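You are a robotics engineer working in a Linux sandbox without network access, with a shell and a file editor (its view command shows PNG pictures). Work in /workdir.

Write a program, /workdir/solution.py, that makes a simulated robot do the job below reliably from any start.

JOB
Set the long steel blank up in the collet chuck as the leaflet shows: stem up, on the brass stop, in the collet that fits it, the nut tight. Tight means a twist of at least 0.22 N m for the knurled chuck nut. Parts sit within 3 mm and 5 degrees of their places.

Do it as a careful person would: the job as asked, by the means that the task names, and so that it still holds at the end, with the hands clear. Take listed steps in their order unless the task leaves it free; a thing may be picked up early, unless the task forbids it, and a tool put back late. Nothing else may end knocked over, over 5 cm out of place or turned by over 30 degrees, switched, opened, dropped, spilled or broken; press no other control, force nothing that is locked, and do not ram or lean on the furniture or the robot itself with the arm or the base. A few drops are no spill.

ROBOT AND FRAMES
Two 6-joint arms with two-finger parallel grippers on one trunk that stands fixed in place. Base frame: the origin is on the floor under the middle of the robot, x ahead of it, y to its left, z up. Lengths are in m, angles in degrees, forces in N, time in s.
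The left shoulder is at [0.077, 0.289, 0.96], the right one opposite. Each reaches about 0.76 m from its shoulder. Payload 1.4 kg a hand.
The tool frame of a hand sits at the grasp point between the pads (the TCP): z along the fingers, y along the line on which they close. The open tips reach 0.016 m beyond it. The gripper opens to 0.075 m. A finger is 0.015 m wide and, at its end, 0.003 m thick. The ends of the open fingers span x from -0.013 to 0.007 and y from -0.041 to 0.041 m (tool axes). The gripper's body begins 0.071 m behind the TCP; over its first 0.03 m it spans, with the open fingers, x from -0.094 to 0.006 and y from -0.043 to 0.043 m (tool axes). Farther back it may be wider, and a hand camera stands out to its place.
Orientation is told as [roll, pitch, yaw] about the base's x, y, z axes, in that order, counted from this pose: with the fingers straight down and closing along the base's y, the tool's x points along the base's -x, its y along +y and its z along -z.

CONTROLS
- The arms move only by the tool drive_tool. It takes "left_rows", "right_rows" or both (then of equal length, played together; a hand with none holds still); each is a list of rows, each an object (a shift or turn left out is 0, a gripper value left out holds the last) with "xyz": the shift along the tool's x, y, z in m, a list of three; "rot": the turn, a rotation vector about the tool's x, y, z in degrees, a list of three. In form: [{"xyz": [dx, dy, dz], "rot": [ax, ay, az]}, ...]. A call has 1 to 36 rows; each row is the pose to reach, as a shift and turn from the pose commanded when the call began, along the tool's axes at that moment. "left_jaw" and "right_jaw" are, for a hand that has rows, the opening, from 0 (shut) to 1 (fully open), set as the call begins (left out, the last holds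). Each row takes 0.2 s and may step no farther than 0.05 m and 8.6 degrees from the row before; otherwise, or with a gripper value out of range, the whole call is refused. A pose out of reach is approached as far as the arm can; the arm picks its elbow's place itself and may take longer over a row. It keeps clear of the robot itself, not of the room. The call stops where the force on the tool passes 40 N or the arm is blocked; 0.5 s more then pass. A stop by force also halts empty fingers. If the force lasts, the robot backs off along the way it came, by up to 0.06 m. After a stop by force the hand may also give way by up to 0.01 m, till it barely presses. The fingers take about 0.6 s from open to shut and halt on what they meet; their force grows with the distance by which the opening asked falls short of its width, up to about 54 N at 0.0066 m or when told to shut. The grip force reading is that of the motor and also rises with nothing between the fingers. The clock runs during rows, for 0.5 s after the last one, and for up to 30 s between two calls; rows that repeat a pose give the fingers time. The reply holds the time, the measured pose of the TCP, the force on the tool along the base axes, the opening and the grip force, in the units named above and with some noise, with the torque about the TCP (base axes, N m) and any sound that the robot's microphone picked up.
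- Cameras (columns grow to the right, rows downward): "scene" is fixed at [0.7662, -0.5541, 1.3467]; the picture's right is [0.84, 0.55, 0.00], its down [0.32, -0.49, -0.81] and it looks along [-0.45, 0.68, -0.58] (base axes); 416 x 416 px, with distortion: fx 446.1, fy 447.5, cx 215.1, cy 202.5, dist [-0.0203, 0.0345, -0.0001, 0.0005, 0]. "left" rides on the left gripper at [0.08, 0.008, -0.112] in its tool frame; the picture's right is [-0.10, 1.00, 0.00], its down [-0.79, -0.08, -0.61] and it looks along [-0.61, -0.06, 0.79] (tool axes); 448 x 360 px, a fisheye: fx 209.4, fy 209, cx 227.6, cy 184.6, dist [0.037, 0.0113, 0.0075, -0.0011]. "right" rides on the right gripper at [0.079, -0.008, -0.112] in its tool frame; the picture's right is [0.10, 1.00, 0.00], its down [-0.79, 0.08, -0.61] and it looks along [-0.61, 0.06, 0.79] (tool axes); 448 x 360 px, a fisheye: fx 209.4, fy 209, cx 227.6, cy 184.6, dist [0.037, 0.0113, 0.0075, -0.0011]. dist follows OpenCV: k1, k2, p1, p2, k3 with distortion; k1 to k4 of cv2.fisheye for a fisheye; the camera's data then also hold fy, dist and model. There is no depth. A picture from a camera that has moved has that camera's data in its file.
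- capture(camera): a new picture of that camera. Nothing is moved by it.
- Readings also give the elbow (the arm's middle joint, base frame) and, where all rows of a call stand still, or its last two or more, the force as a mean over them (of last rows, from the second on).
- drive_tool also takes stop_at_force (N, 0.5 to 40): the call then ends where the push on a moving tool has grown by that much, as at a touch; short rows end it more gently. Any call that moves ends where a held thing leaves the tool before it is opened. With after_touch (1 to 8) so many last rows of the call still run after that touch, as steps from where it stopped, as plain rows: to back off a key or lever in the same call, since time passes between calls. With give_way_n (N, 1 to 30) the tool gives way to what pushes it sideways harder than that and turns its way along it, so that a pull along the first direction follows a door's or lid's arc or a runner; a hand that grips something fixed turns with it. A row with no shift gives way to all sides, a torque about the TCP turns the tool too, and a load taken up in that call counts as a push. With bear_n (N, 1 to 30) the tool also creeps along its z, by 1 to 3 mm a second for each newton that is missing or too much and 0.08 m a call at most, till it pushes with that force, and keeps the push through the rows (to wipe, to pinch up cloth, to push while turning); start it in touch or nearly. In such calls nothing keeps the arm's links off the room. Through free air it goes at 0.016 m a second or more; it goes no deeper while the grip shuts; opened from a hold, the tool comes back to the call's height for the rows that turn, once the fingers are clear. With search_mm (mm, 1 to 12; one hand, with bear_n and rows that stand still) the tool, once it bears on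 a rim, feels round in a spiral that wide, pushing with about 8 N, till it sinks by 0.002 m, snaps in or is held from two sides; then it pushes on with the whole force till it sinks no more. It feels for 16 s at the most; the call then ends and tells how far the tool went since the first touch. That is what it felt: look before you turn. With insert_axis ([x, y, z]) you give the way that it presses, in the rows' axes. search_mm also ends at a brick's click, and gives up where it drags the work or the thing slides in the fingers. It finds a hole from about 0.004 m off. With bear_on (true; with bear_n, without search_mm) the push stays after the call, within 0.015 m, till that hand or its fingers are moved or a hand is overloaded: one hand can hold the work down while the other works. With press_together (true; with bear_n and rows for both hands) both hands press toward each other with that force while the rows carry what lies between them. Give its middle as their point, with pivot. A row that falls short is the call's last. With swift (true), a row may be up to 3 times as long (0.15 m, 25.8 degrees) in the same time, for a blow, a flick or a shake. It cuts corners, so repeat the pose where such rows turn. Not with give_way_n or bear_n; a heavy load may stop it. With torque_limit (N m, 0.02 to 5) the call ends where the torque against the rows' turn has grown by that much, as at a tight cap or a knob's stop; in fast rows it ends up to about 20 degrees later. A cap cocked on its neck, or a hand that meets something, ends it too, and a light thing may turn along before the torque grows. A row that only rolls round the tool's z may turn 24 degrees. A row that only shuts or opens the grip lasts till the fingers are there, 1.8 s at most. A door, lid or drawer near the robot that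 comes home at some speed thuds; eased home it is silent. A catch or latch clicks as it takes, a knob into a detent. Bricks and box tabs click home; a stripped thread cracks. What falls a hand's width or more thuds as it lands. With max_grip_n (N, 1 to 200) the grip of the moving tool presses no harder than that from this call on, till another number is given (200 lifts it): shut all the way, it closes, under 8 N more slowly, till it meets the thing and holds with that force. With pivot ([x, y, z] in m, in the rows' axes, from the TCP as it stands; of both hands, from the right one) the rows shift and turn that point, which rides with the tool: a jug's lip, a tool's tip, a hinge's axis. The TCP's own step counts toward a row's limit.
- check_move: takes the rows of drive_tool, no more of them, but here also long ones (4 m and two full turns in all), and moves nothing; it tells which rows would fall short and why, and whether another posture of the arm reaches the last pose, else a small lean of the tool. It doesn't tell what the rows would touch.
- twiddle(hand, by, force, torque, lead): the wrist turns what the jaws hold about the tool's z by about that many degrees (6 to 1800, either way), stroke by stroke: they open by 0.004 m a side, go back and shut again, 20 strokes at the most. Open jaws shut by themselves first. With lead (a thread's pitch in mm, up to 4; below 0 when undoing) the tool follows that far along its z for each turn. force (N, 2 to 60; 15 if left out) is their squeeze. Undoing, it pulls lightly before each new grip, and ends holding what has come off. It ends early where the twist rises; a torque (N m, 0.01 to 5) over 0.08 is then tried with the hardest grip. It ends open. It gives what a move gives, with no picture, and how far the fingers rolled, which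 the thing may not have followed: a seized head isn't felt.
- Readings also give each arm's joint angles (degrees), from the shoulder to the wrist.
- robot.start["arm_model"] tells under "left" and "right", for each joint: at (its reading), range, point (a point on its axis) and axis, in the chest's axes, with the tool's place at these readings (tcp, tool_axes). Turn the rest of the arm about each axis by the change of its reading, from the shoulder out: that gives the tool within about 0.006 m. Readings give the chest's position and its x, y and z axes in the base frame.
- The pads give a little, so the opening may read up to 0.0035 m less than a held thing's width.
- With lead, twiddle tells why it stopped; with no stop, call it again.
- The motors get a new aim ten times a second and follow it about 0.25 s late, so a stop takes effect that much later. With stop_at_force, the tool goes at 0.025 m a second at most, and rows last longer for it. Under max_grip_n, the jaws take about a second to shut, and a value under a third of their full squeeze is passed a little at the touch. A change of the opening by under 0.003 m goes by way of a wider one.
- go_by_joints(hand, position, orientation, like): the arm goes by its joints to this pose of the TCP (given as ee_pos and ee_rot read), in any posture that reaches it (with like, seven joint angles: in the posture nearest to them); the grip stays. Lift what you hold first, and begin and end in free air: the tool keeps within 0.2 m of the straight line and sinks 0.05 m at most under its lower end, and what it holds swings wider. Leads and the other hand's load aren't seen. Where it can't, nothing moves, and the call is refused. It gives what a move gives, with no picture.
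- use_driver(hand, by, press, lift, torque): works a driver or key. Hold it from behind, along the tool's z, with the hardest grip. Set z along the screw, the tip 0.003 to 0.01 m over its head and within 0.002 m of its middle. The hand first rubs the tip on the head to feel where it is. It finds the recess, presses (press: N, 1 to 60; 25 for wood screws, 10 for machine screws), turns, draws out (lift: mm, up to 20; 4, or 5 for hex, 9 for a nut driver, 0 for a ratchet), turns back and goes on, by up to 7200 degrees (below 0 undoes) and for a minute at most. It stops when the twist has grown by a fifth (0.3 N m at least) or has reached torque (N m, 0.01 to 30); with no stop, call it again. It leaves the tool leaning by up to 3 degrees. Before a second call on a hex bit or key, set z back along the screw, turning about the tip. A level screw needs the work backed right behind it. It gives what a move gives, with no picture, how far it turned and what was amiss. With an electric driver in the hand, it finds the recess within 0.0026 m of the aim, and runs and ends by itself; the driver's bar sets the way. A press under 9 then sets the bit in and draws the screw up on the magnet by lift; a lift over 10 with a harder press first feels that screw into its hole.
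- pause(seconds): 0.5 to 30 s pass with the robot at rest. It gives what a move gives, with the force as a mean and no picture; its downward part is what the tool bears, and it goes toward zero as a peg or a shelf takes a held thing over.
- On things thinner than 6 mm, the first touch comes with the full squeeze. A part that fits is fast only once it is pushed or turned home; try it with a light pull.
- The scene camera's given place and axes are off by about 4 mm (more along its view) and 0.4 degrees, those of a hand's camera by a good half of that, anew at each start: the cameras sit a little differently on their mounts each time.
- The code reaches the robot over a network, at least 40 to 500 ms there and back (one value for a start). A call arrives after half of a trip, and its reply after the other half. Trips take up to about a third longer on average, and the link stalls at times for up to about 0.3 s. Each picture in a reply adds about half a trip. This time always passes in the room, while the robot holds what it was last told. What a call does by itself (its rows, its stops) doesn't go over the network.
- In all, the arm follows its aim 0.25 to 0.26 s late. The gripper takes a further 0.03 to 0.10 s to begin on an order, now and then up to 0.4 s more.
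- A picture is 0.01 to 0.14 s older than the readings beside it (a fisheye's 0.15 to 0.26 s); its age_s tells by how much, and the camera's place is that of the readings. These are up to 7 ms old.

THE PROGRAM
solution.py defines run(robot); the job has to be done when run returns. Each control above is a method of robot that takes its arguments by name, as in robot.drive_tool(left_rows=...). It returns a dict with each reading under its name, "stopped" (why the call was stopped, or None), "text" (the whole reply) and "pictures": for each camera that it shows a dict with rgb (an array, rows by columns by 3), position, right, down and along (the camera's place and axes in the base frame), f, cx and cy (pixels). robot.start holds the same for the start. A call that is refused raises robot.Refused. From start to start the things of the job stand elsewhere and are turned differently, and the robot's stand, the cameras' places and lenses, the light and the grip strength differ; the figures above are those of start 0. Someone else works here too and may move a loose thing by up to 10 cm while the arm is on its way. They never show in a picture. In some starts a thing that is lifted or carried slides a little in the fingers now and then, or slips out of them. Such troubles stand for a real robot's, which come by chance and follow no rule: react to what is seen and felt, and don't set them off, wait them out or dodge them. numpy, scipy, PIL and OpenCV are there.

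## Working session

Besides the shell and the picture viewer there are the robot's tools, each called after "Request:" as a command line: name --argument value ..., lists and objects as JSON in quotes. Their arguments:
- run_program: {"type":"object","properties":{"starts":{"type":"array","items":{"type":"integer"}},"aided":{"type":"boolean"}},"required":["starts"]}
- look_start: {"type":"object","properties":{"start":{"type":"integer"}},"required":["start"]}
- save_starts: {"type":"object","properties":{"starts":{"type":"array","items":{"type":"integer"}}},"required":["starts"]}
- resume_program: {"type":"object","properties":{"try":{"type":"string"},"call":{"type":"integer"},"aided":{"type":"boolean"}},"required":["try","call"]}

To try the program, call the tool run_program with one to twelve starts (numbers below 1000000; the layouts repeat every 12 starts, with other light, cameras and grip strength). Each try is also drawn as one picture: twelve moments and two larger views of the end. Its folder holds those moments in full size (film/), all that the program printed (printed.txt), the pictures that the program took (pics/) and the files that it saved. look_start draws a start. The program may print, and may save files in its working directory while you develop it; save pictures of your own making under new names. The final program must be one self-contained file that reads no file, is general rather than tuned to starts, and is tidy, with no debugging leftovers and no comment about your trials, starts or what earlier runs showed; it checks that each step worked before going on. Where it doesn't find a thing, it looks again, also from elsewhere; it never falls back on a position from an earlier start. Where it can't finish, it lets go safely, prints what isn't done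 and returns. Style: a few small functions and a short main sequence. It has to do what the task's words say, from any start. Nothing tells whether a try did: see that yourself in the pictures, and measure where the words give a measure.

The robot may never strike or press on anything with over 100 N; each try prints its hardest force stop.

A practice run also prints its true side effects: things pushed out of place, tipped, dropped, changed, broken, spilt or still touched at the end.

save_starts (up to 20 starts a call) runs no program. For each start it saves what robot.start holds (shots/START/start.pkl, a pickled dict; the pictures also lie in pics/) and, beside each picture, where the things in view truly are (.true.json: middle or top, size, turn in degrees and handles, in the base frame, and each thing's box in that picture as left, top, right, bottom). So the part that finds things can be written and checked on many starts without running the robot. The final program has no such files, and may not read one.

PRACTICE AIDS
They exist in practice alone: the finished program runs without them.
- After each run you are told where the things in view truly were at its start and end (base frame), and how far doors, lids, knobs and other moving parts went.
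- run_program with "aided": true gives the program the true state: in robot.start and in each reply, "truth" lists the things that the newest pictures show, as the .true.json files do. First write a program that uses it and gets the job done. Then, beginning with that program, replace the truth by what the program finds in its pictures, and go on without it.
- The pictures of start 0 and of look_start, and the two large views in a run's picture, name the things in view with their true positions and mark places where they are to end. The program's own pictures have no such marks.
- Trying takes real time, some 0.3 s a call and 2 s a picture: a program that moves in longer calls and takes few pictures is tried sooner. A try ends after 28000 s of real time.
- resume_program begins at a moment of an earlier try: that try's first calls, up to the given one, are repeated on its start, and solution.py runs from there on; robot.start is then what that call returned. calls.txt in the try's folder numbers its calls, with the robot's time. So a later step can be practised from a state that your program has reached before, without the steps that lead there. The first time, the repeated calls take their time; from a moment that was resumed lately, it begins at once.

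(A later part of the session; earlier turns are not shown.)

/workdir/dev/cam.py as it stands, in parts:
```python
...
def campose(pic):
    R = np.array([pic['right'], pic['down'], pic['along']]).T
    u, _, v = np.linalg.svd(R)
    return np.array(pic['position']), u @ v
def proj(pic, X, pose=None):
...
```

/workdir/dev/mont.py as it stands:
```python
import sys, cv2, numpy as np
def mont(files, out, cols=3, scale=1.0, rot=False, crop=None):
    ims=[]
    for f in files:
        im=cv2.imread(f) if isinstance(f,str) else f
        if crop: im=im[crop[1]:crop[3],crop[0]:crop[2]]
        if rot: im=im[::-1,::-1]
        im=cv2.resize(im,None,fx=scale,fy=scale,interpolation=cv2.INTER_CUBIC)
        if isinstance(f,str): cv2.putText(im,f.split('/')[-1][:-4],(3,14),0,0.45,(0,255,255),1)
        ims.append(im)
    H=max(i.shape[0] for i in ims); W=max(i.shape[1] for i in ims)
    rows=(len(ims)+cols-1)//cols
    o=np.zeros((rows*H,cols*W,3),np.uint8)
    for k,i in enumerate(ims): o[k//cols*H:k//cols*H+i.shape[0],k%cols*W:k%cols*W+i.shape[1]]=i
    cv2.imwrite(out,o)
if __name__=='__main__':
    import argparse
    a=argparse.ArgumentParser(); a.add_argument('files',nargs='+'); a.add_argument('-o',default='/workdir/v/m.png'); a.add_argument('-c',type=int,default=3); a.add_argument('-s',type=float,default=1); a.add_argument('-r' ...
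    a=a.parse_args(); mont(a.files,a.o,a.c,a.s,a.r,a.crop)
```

Request:
run_program --starts '[0,7]' --aided true

```text
start 0: the program ran to its end; ended at 103 s after 61 calls; force stops 0; side effects: none; picture: runs/004_start0/film.png
truly, at the start (base frame, m): depth stop middle [0.583, -0.093, 0.735], turned 144.0 degrees; red-ringed collet middle [0.455, 0.123, 0.738], turned -141.0 degrees; long steel blank middle [0.579, -0.004, 0.772], turned -38.0 degrees; knurled chuck nut middle [0.489, 0.046, 0.733], turned 11.0 degrees; yellow-ringed collet middle [0.277, 0.117, 0.748], turned -45.0 degrees; blue-ringed collet middle [0.364, 0.204, 0.748], turned -45.0 degrees; collet board middle [0.32, 0.16, 0.729], turned -45.0 degrees; collet chuck leaflet middle [0.606, 0.169, 0.867], turned -42.0 degrees; chuck parts board middle [0.538, -0.055, 0.732], turned -38.0 degrees; round nozzle middle [0.574, -0.185, 0.746], turned -45.0 degrees; coolant valve fitting middle [0.634, -0.125, 0.759], turned -45.0 degrees; two-way branch middle [0.625, -0.236, 0.752], turned -45.0 degrees; hose board middle [0.631, -0.179, 0.73], turned -45.0 degrees
truly, at the end (base frame, m): depth stop middle [0.583, -0.093, 0.735], turned 144.0 degrees; red-ringed collet middle [0.455, 0.123, 0.738], turned -141.0 degrees; long steel blank middle [0.579, -0.004, 0.772], turned -38.0 degrees; knurled chuck nut middle [0.489, 0.046, 0.733], turned 11.0 degrees; yellow-ringed collet middle [0.277, 0.117, 0.748], turned -45.0 degrees; collet board middle [0.32, 0.16, 0.729], turned -45.0 degrees; blue-ringed collet middle [0.364, 0.204, 0.748], turned -45.0 degrees; round nozzle middle [0.574, -0.185, 0.746], turned -45.0 degrees; chuck parts board middle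 [0.538, -0.055, 0.732], turned -38.0 degrees; collet chuck leaflet middle [0.606, 0.169, 0.867], turned -42.0 degrees; two-way branch middle [0.625, -0.236, 0.752], turned -45.0 degrees; coolant valve fitting middle [0.634, -0.125, 0.759], turned -45.0 degrees; hose board middle [0.631, -0.179, 0.73], turned -45.0 degrees; short hose piece middle [0.689, -0.173, 0.751], turned -45.0 degrees
0.85] [  0.   0. -45.] err [-0.7  0.1 -1.1] [-0.4  0.1  0.4] F [3.3 3.3 0. ] T [0.01, 0.04, 0.02] w 0.0751 0.0 [37.0, 48.5, 0.0, 65.8, 66.2, 90.0, 81.6] None
 t 68.0 cmd [0.4  0.01 0.85] [  0. -25.  40.] err [-0.4 -0.9 -0.8] [ 0.   0.  -0.3] F [0.6 0.4 1.1] T [-0.05, 0.06, 0.03] w 0.0751 0.0 [42.5, 33.1, 0.0, 92.9, 29.0, 91.1, 2.5] None
 t 70.4 cmd [0.4  0.01 0.85] [  0. -45.  40.] err [ 0.6 -0.4 -1. ] [ 0.2  0.2 -0.4] F [ 1.7  1.9 -0.8] T [-0.02, -0.02, -0.01] w 0.0751 0.1 [42.8, 22.7, 0.0, 118.5, -5.9, 92.1, 2.3] None
 t 72.6 cmd [ 0.37 -0.02  0.84] [  0. -50.  40.] err [-0.6 -0.8 -0.3] [ 0.1  0.2 -0.3] F [ 2.9  1.1 -0.2] T [-0.02, 0.02, 0.01] w 0.0751 0.0 [42.7, 15.7, 0.0, 135.5, -21.0, 92.2, 2.0] None
 t 76.0 cmd [0.4  0.01 0.87] [20.  0.  0.] err [0.1 0.1 0.7] [ 0.1 -0.2  0. ] F [-3.  -2.  -0.5] T [0.01, -0.02, 0.0] w 0.0751 0.1 [33.4, 42.5, 0.0, 73.8, 52.1, 73.4, 35.0] None
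skip [0.4  0.01 0.87] [-20.   0.   0.]
skip [0.4  0.01 0.87] [ 0. 20.  0.]
 t 78.9 cmd [ 0.36 -0.13  0.85] [ 0.  0. 30.] err [-0.5  1.2 -0.4] [ 0.3  0.3 -0.2] F [-2.7 -0.6 -0.2] T [0.02, 0.0, 0.02] w 0.0751 0.0 [29.6, 31.2, 0.0, 94.9, 54.1, 89.7, -0.2] None
skip [0.36 0.11 0.85] [  0.   0. -20.]
 t 82.0 cmd [ 0.49 -0.05  0.87] [  0. -10.  30.] err [1.4 1.1 0.9] [-0.  -0.3  0.1] F [-3.9 -2.4 -0.3] T [0.02, -0.05, 0.02] w 0.0751 0.0 [30.2, 59.8, 0.0, 38.9, 71.0, 90.0, 0.1] None
skip [0.4  0.01 0.92] [0. 0. 0.]
 t 85.2 cmd [ 0.33 -0.17  0.95] [0. 0. 0.] err [ 0.  -0.3 -0.8] [0.  0.1 0.2] F [3.4 1.5 1.5] T [-0.01, -0.02, 0.05] w 0.0751 0.0 [22.4, 15.2, 0.0, 94.2, 70.6, 89.9, 22.2] None
 t 89.0 cmd [0.33 0.02 1.  ] [ -0. -45. -90.] err [-0.6  0.5  0.3] [-0.3  0.   0.6] F [-1.7  1.4 -0.6] T [0.02, 0.01, -0.04] w 0.0751 0.1 [35.6, 4.8, 0.0, 101.3, 43.6, 55.0, -44.1] None
 t 91.8 cmd [ 0.33 -0.17  0.95] [0. 0. 0.] err [-0.5  0.1 -0.6] [-0.1  0.2  0.3] F [-1.   0.8 -1.5] T [0.02, -0.02, 0.0] w 0.0 36.8 [22.6, 15.3, 0.0, 94.2, 70.8, 90.0, 22.2] None
 t 95.6 cmd [ 0.33 -0.2   0.95] [  0.   0. -85.] err [ 0.  -0.5 -0.4] [0.1 0.  0.2] F [3.6 0.3 1.6] T [0.0, 0.02, 0.01] w 0.0748 0.1 [11.5, 2.0, 0.0, 109.5, 68.4, 90.0, 96.3] None
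 t 98.5 cmd [ 0.33 -0.2   0.95] [  0.   0. -85.] err [ 0.7 -0.1  0.1] [ 0.1 -0.1  0. ] F [1.2 0.6 0.4] T [0.0, -0.03, 0.05] w 0.0216 0.1 [11.6, 2.2, 0.0, 109.2, 68.6, 90.1, 96.6] None
 t 101.8 cmd [ 0.33 -0.2   0.95] [  0.   0. -85.] err [ 0.7 -0.1  0.1] [ 0.1 -0.1  0. ] F [ 0.2  0.7 -0.2] T [-0.01, 0.0, -0.01] w 0.0 40.8 [11.6, 2.2, 0.0, 109.2, 68.6, 90.1, 96.6] None

start 7: the program ran to its end; ended at 90 s after 61 calls; force stops 0; side effects: none; picture: runs/004_start7/film.png
truly, at the start (base frame, m): depth stop middle [0.373, -0.068, 0.735], turned -21.0 degrees; red-ringed collet middle [0.425, 0.209, 0.738], turned -24.0 degrees; long steel blank middle [0.599, -0.009, 0.772], turned -50.0 degrees; knurled chuck nut middle [0.473, 0.155, 0.733], turned -70.0 degrees; blue-ringed collet middle [0.364, 0.204, 0.748], turned -45.0 degrees; yellow-ringed collet middle [0.276, 0.117, 0.748], turned -45.0 degrees; collet board middle [0.32, 0.161, 0.729], turned -45.0 degrees; collet chuck leaflet middle [0.609, 0.198, 0.867], turned -46.0 degrees; chuck parts board middle [0.548, -0.052, 0.732], turned -50.0 degrees; round nozzle middle [0.574, -0.185, 0.746], turned -45.0 degrees; coolant valve fitting middle [0.634, -0.125, 0.759], turned -45.0 degrees; two-way branch middle [0.625, -0.236, 0.752], turned -45.0 degrees; hose board middle [0.631, -0.179, 0.73], turned -45.0 degrees; short hose piece middle [0.689, -0.173, 0.751], turned -45.0 degrees
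truly, at the end (base frame, m): depth stop middle [0.373, -0.068, 0.735], turned -21.0 degrees; red-ringed collet middle [0.425, 0.209, 0.738], turned -24.0 degrees; long steel blank middle [0.599, -0.009, 0.772], turned -50.0 degrees; knurled chuck nut middle [0.473, 0.155, 0.733], turned -70.0 degrees; yellow-ringed collet middle [0.276, 0.117, 0.748], turned -45.0 degrees; collet board middle [0.32, 0.161, 0.729], turned -45.0 degrees; blue-ringed collet middle [0.364, 0.204, 0.748], turned -45.0 degrees; round nozzle middle [0.574, -0.185, 0.746], turned -45.0 degrees; chuck parts board middle [0.548, -0.052, 0.732], turned -50.0 degrees; two-way branch middle [0.625, -0.236, 0.752], turned -45.0 degrees; collet chuck leaflet middle [0.609, 0.198, 0.867], turned -46.0 degrees; coolant valve fitting middle [0.634, -0.125, 0.759], turned -45.0 degrees; hose board middle [0.631, -0.179, 0.73], turned -45.0 degrees; short hose piece middle [0.689, -0.173, 0.751], turned -45.0 degrees
 0.5 -0.6 -1.1] [-0.3 -0.1  0. ] F [ 2.4  1.9 -0.6] T [-0.01, -0.02, 0.01] w 0.0749 0.1 [36.9, 48.5, 0.0, 65.8, 66.1, 90.1, 81.9] None
 t 60.5 cmd [0.4  0.01 0.85] [  0. -25.  40.] err [-0.1 -1.6 -1.1] [-0.2  0.  -0.3] F [ 1.6  1.5 -0.3] T [-0.01, -0.03, -0.03] w 0.0749 0.1 [42.4, 33.1, 0.0, 93.0, 28.9, 91.3, 2.4] None
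 t 62.5 cmd [0.4  0.01 0.85] [  0. -45.  40.] err [ 0.3 -0.6 -0.5] [ 0.5  0.4 -0.6] F [ 1.9  1.5 -0.5] T [0.01, 0.05, -0.01] w 0.0749 0.0 [42.7, 22.6, 0.0, 118.3, -5.5, 91.8, 2.4] None
 t 64.2 cmd [ 0.37 -0.02  0.84] [  0. -50.  40.] err [-1.7 -1.6 -0.6] [-0.2  0.1  0. ] F [ 0.8  1.5 -0.6] T [-0.01, 0.03, 0.0] w 0.0749 0.2 [42.8, 15.5, 0.0, 136.0, -21.3, 92.3, 1.8] None
 t 67.2 cmd [0.4  0.01 0.87] [20.  0.  0.] err [ 0.5 -0.5  0.3] [-0.1 -0.4  0.3] F [-3.  -2.2 -0.3] T [-0.01, -0.06, -0.02] w 0.0749 0.1 [33.4, 42.6, 0.0, 73.7, 52.2, 73.7, 34.7] None
skip [0.4  0.01 0.87] [-20.   0.   0.]
skip [0.4  0.01 0.87] [ 0. 20.  0.]
 t 69.5 cmd [ 0.36 -0.13  0.85] [ 0.  0. 30.] err [-0.1  1.   1.1] [ 0.2 -0.1 -0.1] F [ 3.5  2.3 -0.6] T [0.0, 0.02, -0.05] w 0.0749 0.0 [29.7, 30.8, 0.0, 95.2, 53.9, 89.8, -0.2] None
skip [0.36 0.11 0.85] [  0.   0. -20.]
 t 72.1 cmd [ 0.49 -0.05  0.87] [  0. -10.  30.] err [-0.2  0.6  2.1] [ 0.  -0.1  0.2] F [-3.7 -2.  -1.1] T [-0.02, -0.01, 0.02] w 0.0749 0.0 [30.2, 59.5, 0.0, 39.2, 71.2, 90.0, 0.1] None
skip [0.4  0.01 0.92] [0. 0. 0.]
 t 74.9 cmd [ 0.33 -0.17  0.95] [0. 0. 0.] err [ 1.1  2.1 -1.9] [ 0.  -0.2  0.2] F [1.4 0.7 0.1] T [0.01, -0.02, 0.0] w 0.0749 0.0 [22.8, 15.4, 0.0, 94.3, 70.2, 90.1, 22.6] None
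 t 78.5 cmd [0.33 0.02 1.  ] [ -0. -45. -90.] err [-1.4 -0.2  0. ] [-0.3  0.   0.5] F [-2.1  1.8 -0.8] T [0.02, -0.03, 0.06] w 0.0748 0.1 [35.8, 4.8, 0.0, 101.4, 43.4, 55.0, -44.1] None
 t 81.0 cmd [ 0.33 -0.17  0.95] [0. 0. 0.] err [-0.7  2.5 -1.7] [-0.1 -0.1  0.1] F [-0.3  0.1 -0.4] T [0.01, -0.01, 0.03] w 0.0003 44.6 [23.0, 15.1, 0.0, 94.6, 70.2, 90.1, 22.8] None
 t 84.4 cmd [ 0.33 -0.2   0.95] [  0.   0. -85.] err [ 0.6 -0.3 -0.7] [-0.1 -0.3  0.3] F [1.5 0.6 0.6] T [0.02, 0.02, 0.06] w 0.0751 0.1 [11.6, 2.4, 0.0, 109.1, 68.7, 90.2, 96.4] None
 t 86.8 cmd [ 0.33 -0.2   0.95] [  0.   0. -85.] err [-0.2 -0.3 -0.9] [-0.2 -0.3  0.1] F [0.6 0.1 1.7] T [0.0, 0.0, -0.01] w 0.0224 0.2 [11.7, 2.2, 0.0, 109.3, 68.7, 90.2, 96.6] None
 t 89.3 cmd [ 0.33 -0.2   0.95] [  0.   0. -85.] err [ 0.1 -0.1 -0.8] [-0.2 -0.3  0.1] F [-1.3 -0.2 -1.5] T [0.01, 0.01, -0.02] w 0.0001 42.4 [11.7, 2.3, 0.0, 109.2, 68.7, 90.2, 96.6] None
```

```bash
cd /workdir; python3 dev/mont.py $(ls runs/004_start7/pics/*.png | tail -7 | head -6) -r -c 3 -s 1.45; python3 dev/mont.py $(ls runs/004_start7/pics/*left.png | tail -n +2 | head -12) -r -c 4 -s 1.1 -o v/m2.png
```

```text
(no output)
```

View /workdir/v/m.png

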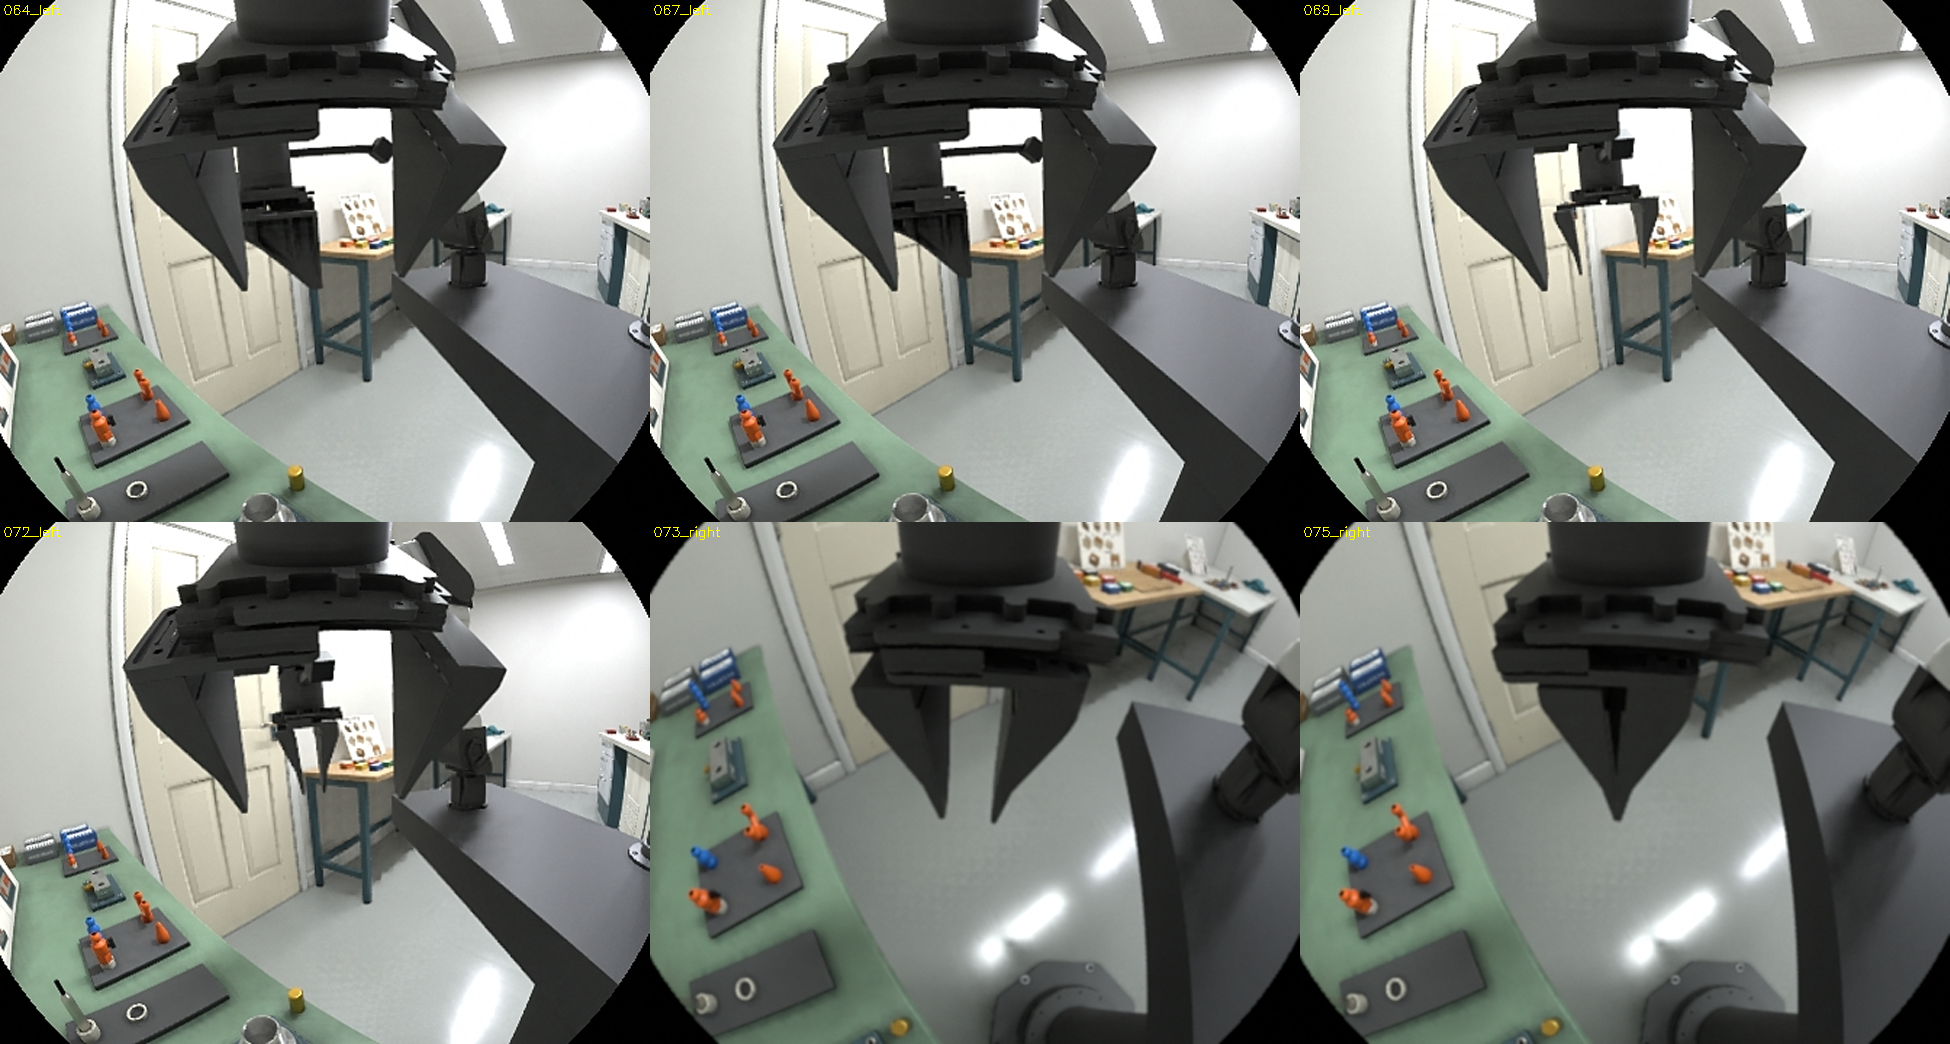

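View /workdir/v/m2.png

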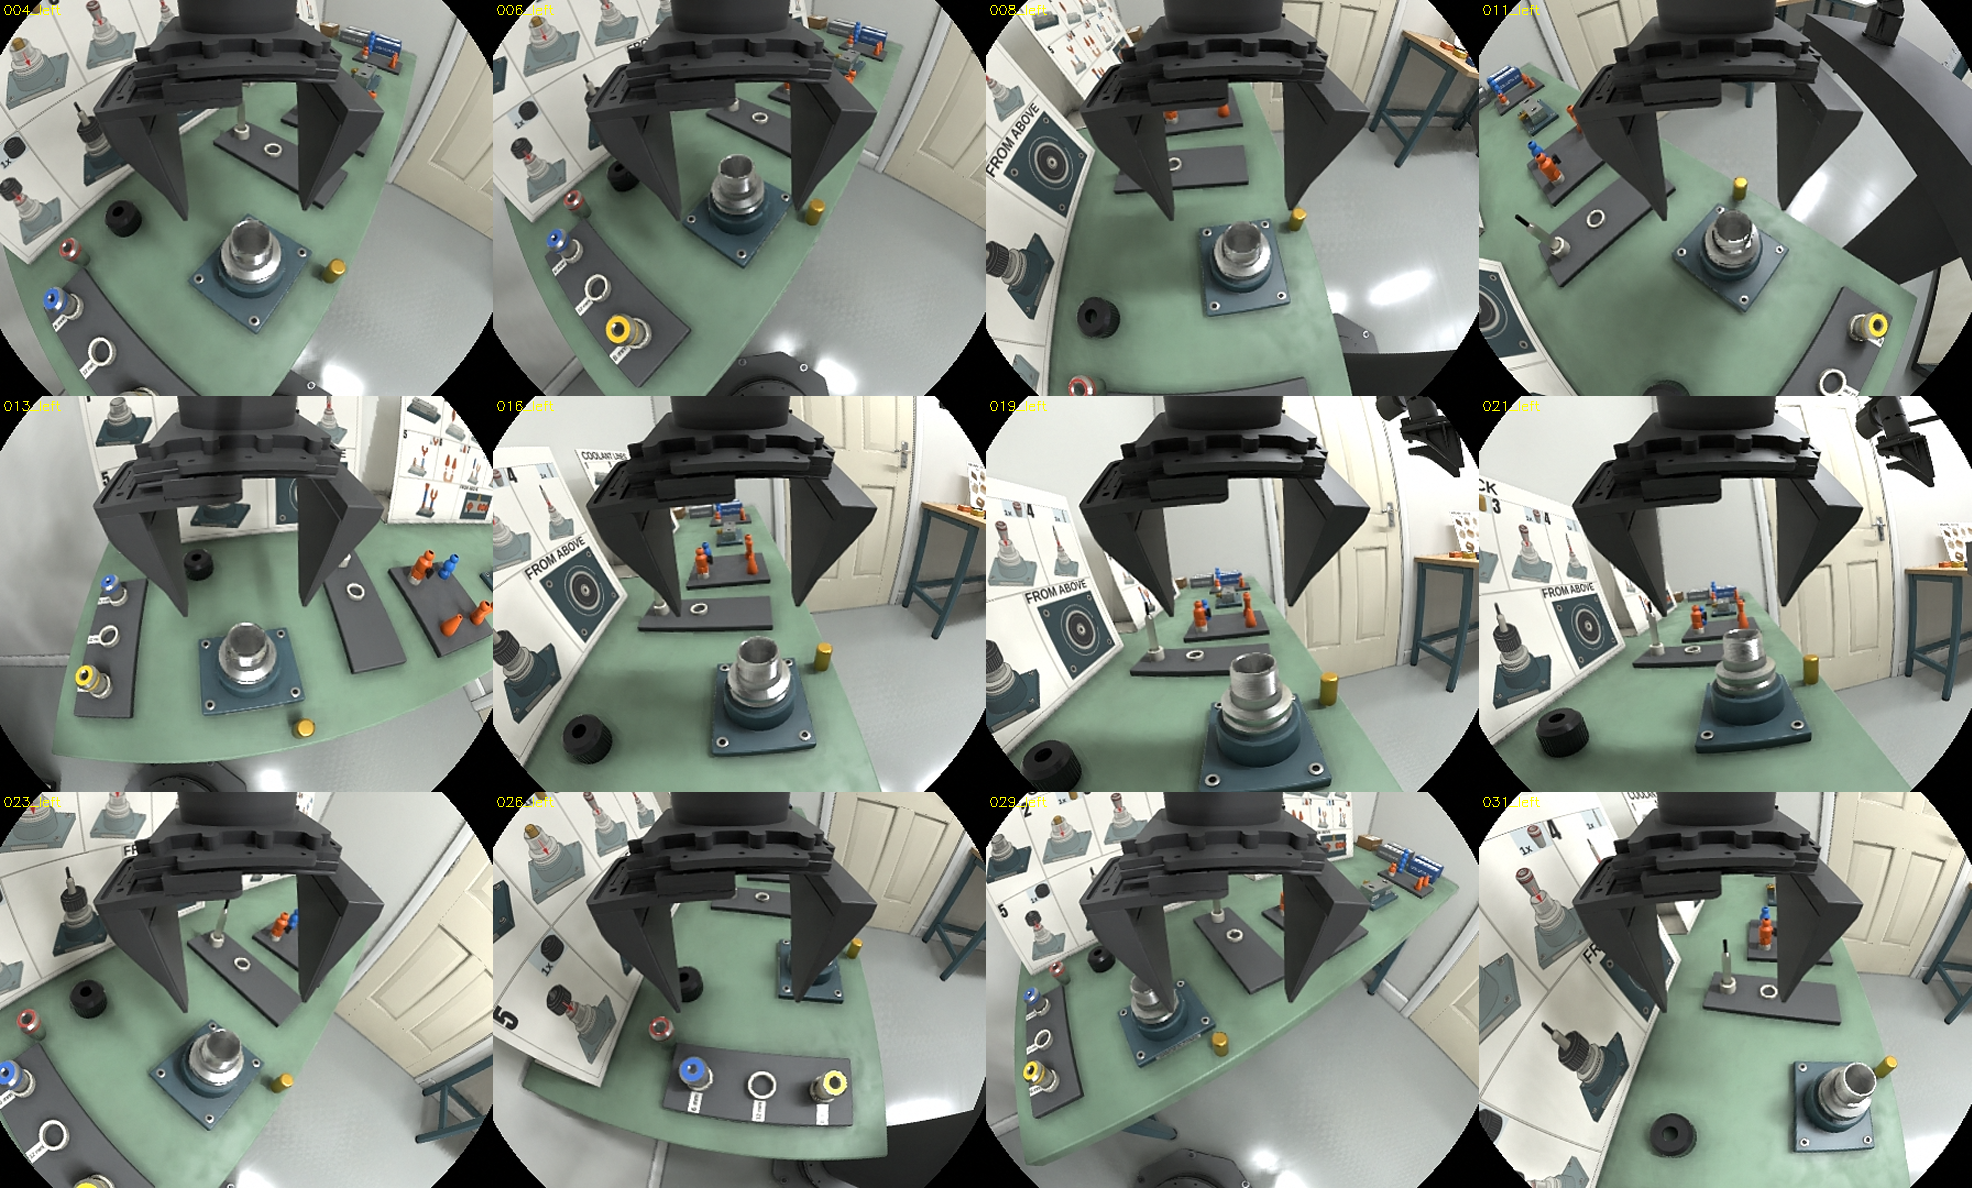

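```bash
cd /workdir/dev; cat > t3.py <<'EOF'
from cam import *
from mont import mont
L=pickle.load(open('/workdir/runs/004_start7/log.pkl','rb'))
ims=[]
for k,(x,y) in [(0,(228,245)),(6,(250,310)),(7,(245,270)),(11,(335,280))]:
    im=L[k][1]['pictures']['left']['rgb'][::-1,::-1,::-1]
    y=min(y,295)
    ims.append(np.ascontiguousarray(im[y-65:y+65,x-65:x+65]))
for k,(x,y) in [(11,(225,155)),(9,(170,215))]:
    im=L[k][1]['pictures']['left']['rgb'][::-1,::-1,::-1]
    ims.append(np.ascontiguousarray(im[y-65:y+65,x-65:x+65]))
mont(ims,'/workdir/v/m.png',3,4.5)
EOF
python3 t3.py
```

```text
(no output)
```

View /workdir/v/m.png

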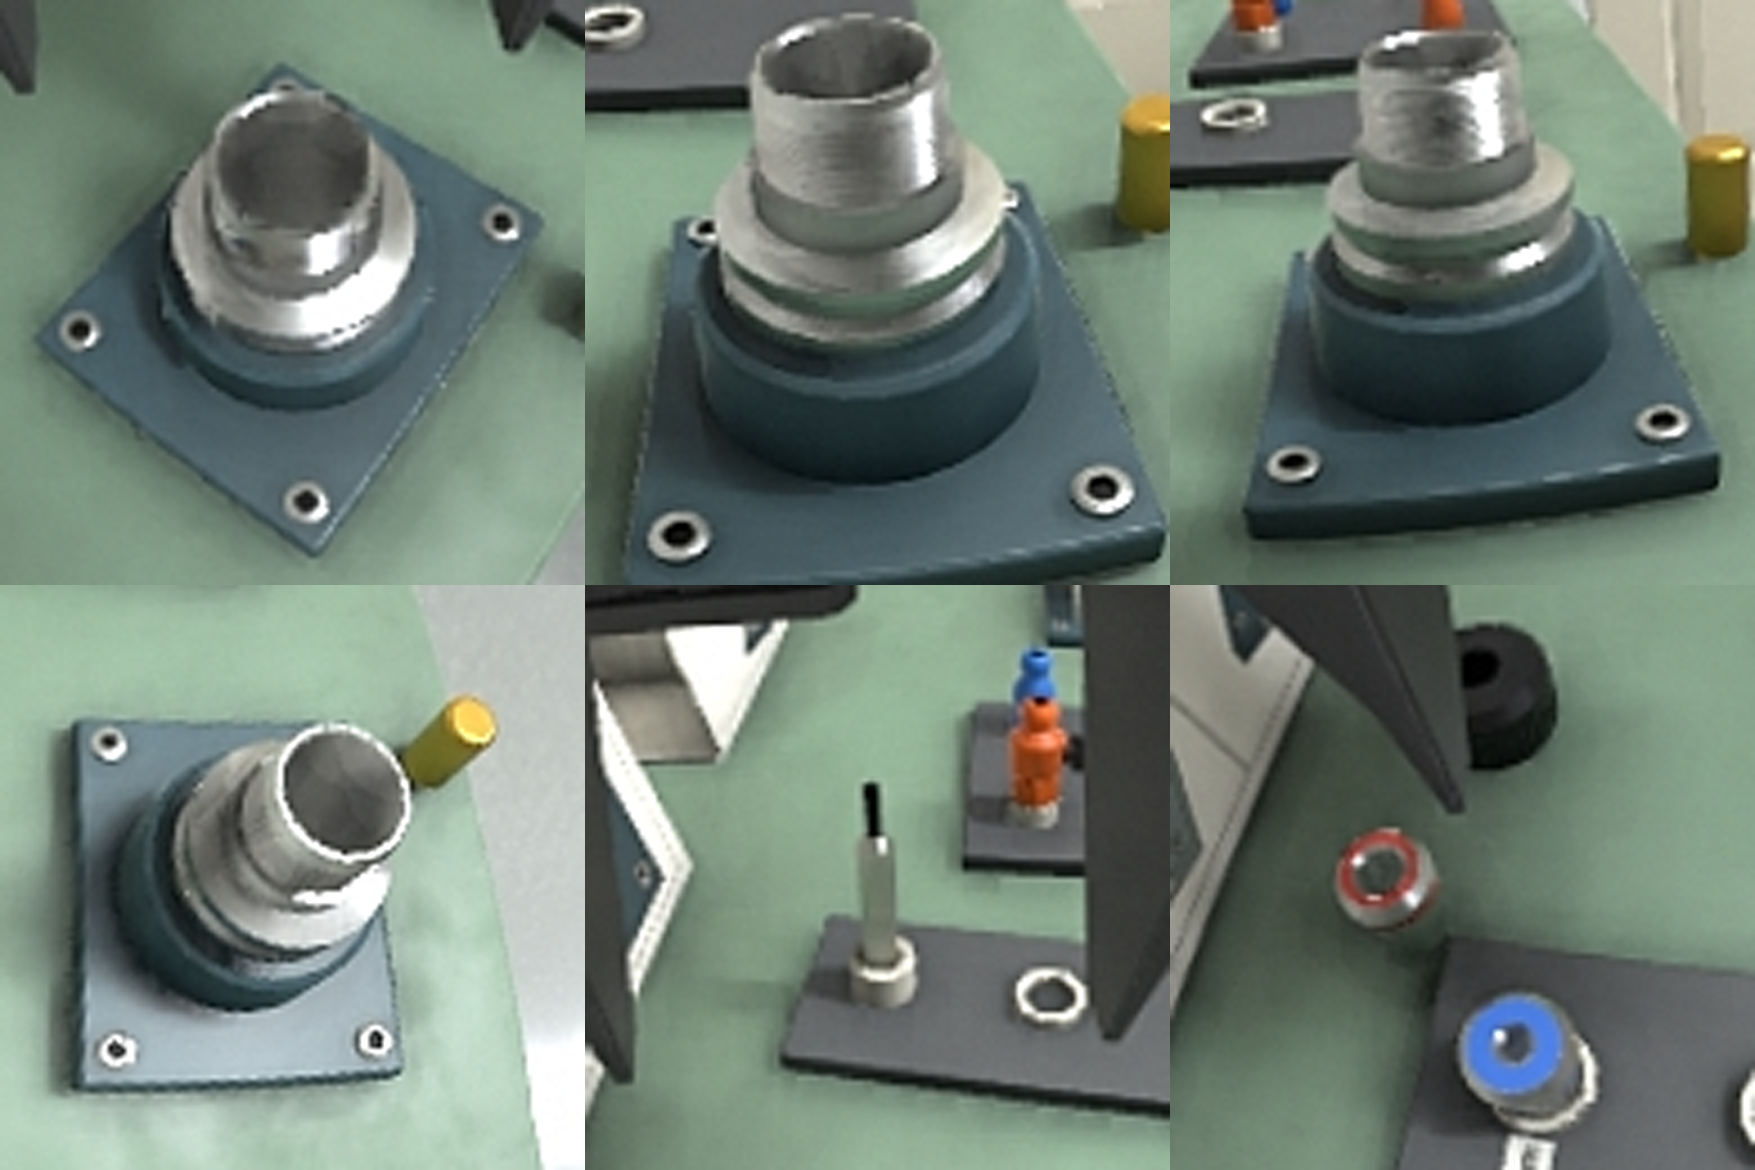

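```bash
cd /workdir/dev; cat > rings.py <<'EOF'
from cam import *
from mont import mont
def ortho(pic, X, half, res, pose=None):
    n=int(round(half/res)); g=np.arange(-n,n+1)*res
    P=np.stack([*np.meshgrid(g,g),np.zeros((2*n+1,)*2)],-1)+X
    uv=proj(pic,P,pose).astype(np.float32)
    return cv2.remap(pic['rgb'].astype(np.float32),uv[...,0],uv[...,1],cv2.INTER_CUBIC),P
KIND={'bolt':([.33,.33,.33],.0022,.0045,.0065),'seat':([.33,.33,.33],.0098,.013,.016),'seat2':([.33,.33,.33],.009,.012,.016),'yellow':([.5,.5,-1],.005,.0105,.013),'blue':([-.8,-.2,1],.004,.0105,.013),'red':([1,-.7,-.3],.0075,.0105,.012)}
def ring(pic,X,kind,search,pose=None,res=0.0004):
    w,a,b,c=KIND[kind]
    o,P=ortho(pic,X,search+c,res,pose)
    n=int(round(c/res)); g=np.arange(-n,n+1)*res; r=np.hypot(*np.meshgrid(g,g))
    s=0.0008
    T=(np.tanh((r-a)/s)-np.tanh((r-b)/s)).astype(np.float32); M=(r<=c).astype(np.float32)
    T=(T-(T*M).sum()/M.sum())*M; T/=np.linalg.norm(T)
    I=(o@np.array(w,np.float32))
    cc=lambda A,B: cv2.matchTemplate(A,B,cv2.TM_CCORR)
    var=cc(I*I,M)-cc(I,M)**2/M.sum()
    S=cc(I,T)/np.sqrt(np.maximum(var,0)+M.sum()*16)
    i,j=np.unravel_index(S[1:-1,1:-1].argmax(),S[1:-1,1:-1].shape); i+=1;j+=1
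    f=lambda a,b,c:0.5*(a-c)/min(a-2*b+c,-1e-9)
    Y=P[i+n,j+n]+np.clip([f(*S[i,j-1:j+2]),f(*S[i-1:i+2,j]),0],-1,1)*res
    return Y,S[i,j],proj(pic,Y,pose)
def fitpose(pic,X,uv,pose0,sp=0.01,sr=0.08):
    p,R=pose0
    f=lambda x:np.r_[(proj(pic,X,(p+x[:3],Rot.from_rotvec(x[3:]).as_matrix()@R))-uv).ravel()/0.3,x[:3]/sp,x[3:]/sr]
    x=least_squares(f,np.zeros(6),loss='soft_l1',x_scale=0.01).x
    x=least_squares(f,x,loss='cauchy',f_scale=2,x_scale=0.01).x
    return p+x[:3],Rot.from_rotvec(x[3:]).as_matrix()@R
EOF
cat > t4.py <<'EOF'
from rings import *
import sys
out={}
for run in ['004_start7','004_start0']:
  L=[l for l in pickle.load(open(f'/workdir/runs/{run}/log.pkl','rb')) if l[0]=='chuck']
  T={t['name']:t for l in L for t in l[1]['truth']}
  top=lambda n:np.r_[T[n]['centre'][:2],T[n]['foot_top_z'][1]]
  pb=np.array(T['chuck parts board']['centre']); bl=np.array(T['long steel blank']['centre'])
  C=np.array([0.401,0.001,0.731]); b=0.037*2**.5
  LM=[('yellow',top('yellow-ringed collet')),('blue',top('blue-ringed collet')),('red',top('red-ringed collet')),('seat',top('collet board')),('seat2',np.r_[(pb+(bl-pb)*0.15)[:2],0.736])]+[('bolt',C+d) for d in ([b,0,0],[0,b,0],[-b,0,0],[0,-b,0])]
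  obs=[];poses=[];ims=[]
  for k,l in enumerate(L):
    side=list(l[1]['pictures'])[0]; pic=l[1]['pictures'][side]; pose=campose(pic)
    for search in (0.03,0.008):
        M=[(j,)+ring(pic,X,kd,search,pose) for j,(kd,X) in enumerate(LM)]
        M=[m for m in M if m[2]>0.68]
        if len(M): pose=fitpose(pic,np.array([LM[m[0]][1] for m in M]),np.array([m[3] for m in M]),campose(pic))
    print(k,side,[(m[0],round(float(m[2]),2),round(float(np.linalg.norm(proj(pic,LM[m[0]][1],pose)-m[3])),1)) for m in M])
    obs+=[(k,m[0],m[3],m[2]) for m in M]; poses.append(pose)
  out[run]=(L,LM,obs,poses)
pickle.dump(out,open('obs.pkl','wb'))
EOF
python3 t4.py
```

```text
0 left [(1, 0.88, 0.1), (2, 0.84, 0.1), (4, 0.74, 0.0)]
1 left [(1, 0.89, 0.0), (2, 0.75, 0.0), (4, 0.69, 0.0)]
2 left [(5, 0.78, 0.0), (6, 0.7, 0.0)]
3 left [(5, 0.8, 0.1), (6, 0.74, 0.2), (7, 0.73, 0.1)]
4 left [(0, 0.94, 0.2), (1, 0.92, 0.3), (3, 0.77, 1.1), (4, 0.92, 0.0)]
5 left [(4, 0.81, 0.1), (6, 0.76, 0.2), (7, 0.71, 0.1)]
6 left []
7 left []
8 left [(1, 0.73, 0.1), (2, 0.9, 0.3), (4, 0.81, 0.4), (7, 0.71, 0.5)]
9 left [(0, 0.92, 0.3), (1, 0.96, 0.8), (2, 0.92, 0.4), (3, 0.86, 0.4), (4, 0.72, 0.3)]
10 left [(0, 0.92, 0.2), (1, 0.9, 1.0), (2, 0.69, 0.2), (3, 0.71, 1.0), (4, 0.82, 2.1), (5, 0.78, 0.4), (8, 0.68, 5.6)]
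11 left [(4, 0.9, 0.1), (5, 0.75, 4.5), (7, 0.68, 0.1)]
12 right [(1, 0.9, 0.3), (2, 0.7, 0.6), (4, 0.72, 0.1), (6, 0.77, 4.3)]
13 right [(0, 0.83, 0.1), (1, 0.91, 0.6), (2, 0.69, 1.7), (3, 0.69, 3.0), (6, 0.7, 0.4)]
14 right [(0, 0.75, 0.0), (4, 0.74, 0.1), (6, 0.83, 3.1), (7, 0.75, 5.9)]
15 right [(1, 0.83, 0.0), (4, 0.93, 0.0)]
16 right [(2, 0.79, 0.1), (4, 0.77, 0.1), (6, 0.71, 7.6), (7, 0.84, 0.0)]
17 right [(0, 0.82, 0.2), (1, 0.8, 0.4), (4, 0.72, 0.3), (5, 0.79, 3.9), (6, 0.81, 4.5), (7, 0.77, 7.1)]
18 right [(0, 0.81, 0.1), (1, 0.7, 0.2), (4, 0.74, 3.5), (6, 0.76, 4.9), (7, 0.82, 7.1)]
19 right [(7, 0.74, 0.0)]
20 right [(1, 0.84, 0.0), (7, 0.72, 0.0)]
21 right [(0, 0.86, 0.1), (1, 0.7, 0.1), (7, 0.68, 0.1)]
22 right [(1, 0.85, 0.2), (3, 0.69, 0.9), (4, 0.85, 0.3), (5, 0.84, 0.9), (8, 0.7, 9.0)]
0 left [(1, 0.95, 0.0), (3, 0.83, 0.0), (4, 0.87, 0.0)]
1 left [(0, 0.97, 0.1), (1, 0.94, 0.5), (3, 0.85, 0.3), (4, 0.74, 0.1)]
2 left [(2, 0.88, 0.2), (4, 0.83, 0.4), (5, 0.71, 0.7)]
3 left [(4, 0.69, 0.1), (5, 0.75, 2.4), (6, 0.68, 4.2), (7, 0.82, 0.3)]
4 left [(1, 0.84, 0.0)]
5 left [(4, 0.74, 0.0)]
6 left []
7 left []
8 left [(3, 0.83, 0.0), (4, 0.86, 0.0)]
9 left [(0, 0.95, 0.0), (1, 0.96, 0.0), (3, 0.85, 0.1)]
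10 left [(0, 0.93, 0.1), (1, 0.86, 0.3), (3, 0.72, 0.4), (4, 0.75, 0.0)]
11 left [(4, 0.73, 0.1), (6, 0.7, 0.2), (7, 0.78, 0.2)]
12 right [(1, 0.89, 0.1), (4, 0.69, 0.1), (5, 0.68, 2.3), (6, 0.78, 4.2)]
13 right [(0, 0.88, 0.0), (1, 0.92, 0.0)]
14 right [(0, 0.78, 0.1), (4, 0.71, 0.2), (5, 0.71, 3.9), (6, 0.78, 3.0), (7, 0.76, 6.8)]
15 right [(1, 0.85, 0.0), (4, 0.95, 0.0)]
16 right [(5, 0.68, 0.0), (6, 0.72, 0.0)]
17 right [(0, 0.93, 0.2), (1, 0.81, 0.1), (3, 0.79, 0.5), (4, 0.83, 0.0)]
18 right []
19 right []
20 right [(0, 0.78, 3.2), (1, 0.9, 0.1), (5, 0.76, 5.3), (6, 0.71, 5.5), (7, 0.73, 2.1)]
21 right [(0, 0.84, 0.0), (1, 0.72, 0.0), (4, 0.77, 0.1), (5, 0.85, 3.8)]
22 right [(0, 0.9, 0.1), (1, 0.86, 0.2), (3, 0.7, 0.3), (4, 0.88, 0.3), (5, 0.87, 1.6), (8, 0.75, 9.9)]
```

```bash
cd /workdir/dev; cat > t5.py <<'EOF'
from rings import *
L,LM,obs,poses=pickle.load(open('obs.pkl','rb'))['004_start7']
ims=[]
def grid(o,half,res,step):
    o=np.clip(o,0,255).astype(np.uint8)[...,::-1].copy(); n=o.shape[0]//2
    for g in np.arange(-int(half/step),int(half/step)+1):
        for h in np.arange(-int(half/step),int(half/step)+1):
            cv2.circle(o,(int(n+g*step/res),int(n+h*step/res)),1 if (g or h) else 3,(0,0,255),-1)
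    return o
for k,X,half in [(4,[.4,0,.731],.08),(11,[.4,0,.731],.08),(9,LM[3][1],.02),(9,LM[0][1],.02),(9,LM[1][1],.02),(9,LM[2][1],.02),(11,LM[4][1],.02),(4,LM[4][1],.02)]:
    ims.append(grid(ortho(L[k][1]['pictures']['left'],np.array(X),half,half/200,poses[k])[0],half,half/200,0.01 if half>.05 else .005))
mont(ims,'/workdir/v/m.png',4)
EOF
python3 t5.py
```

```text
(no output)
```

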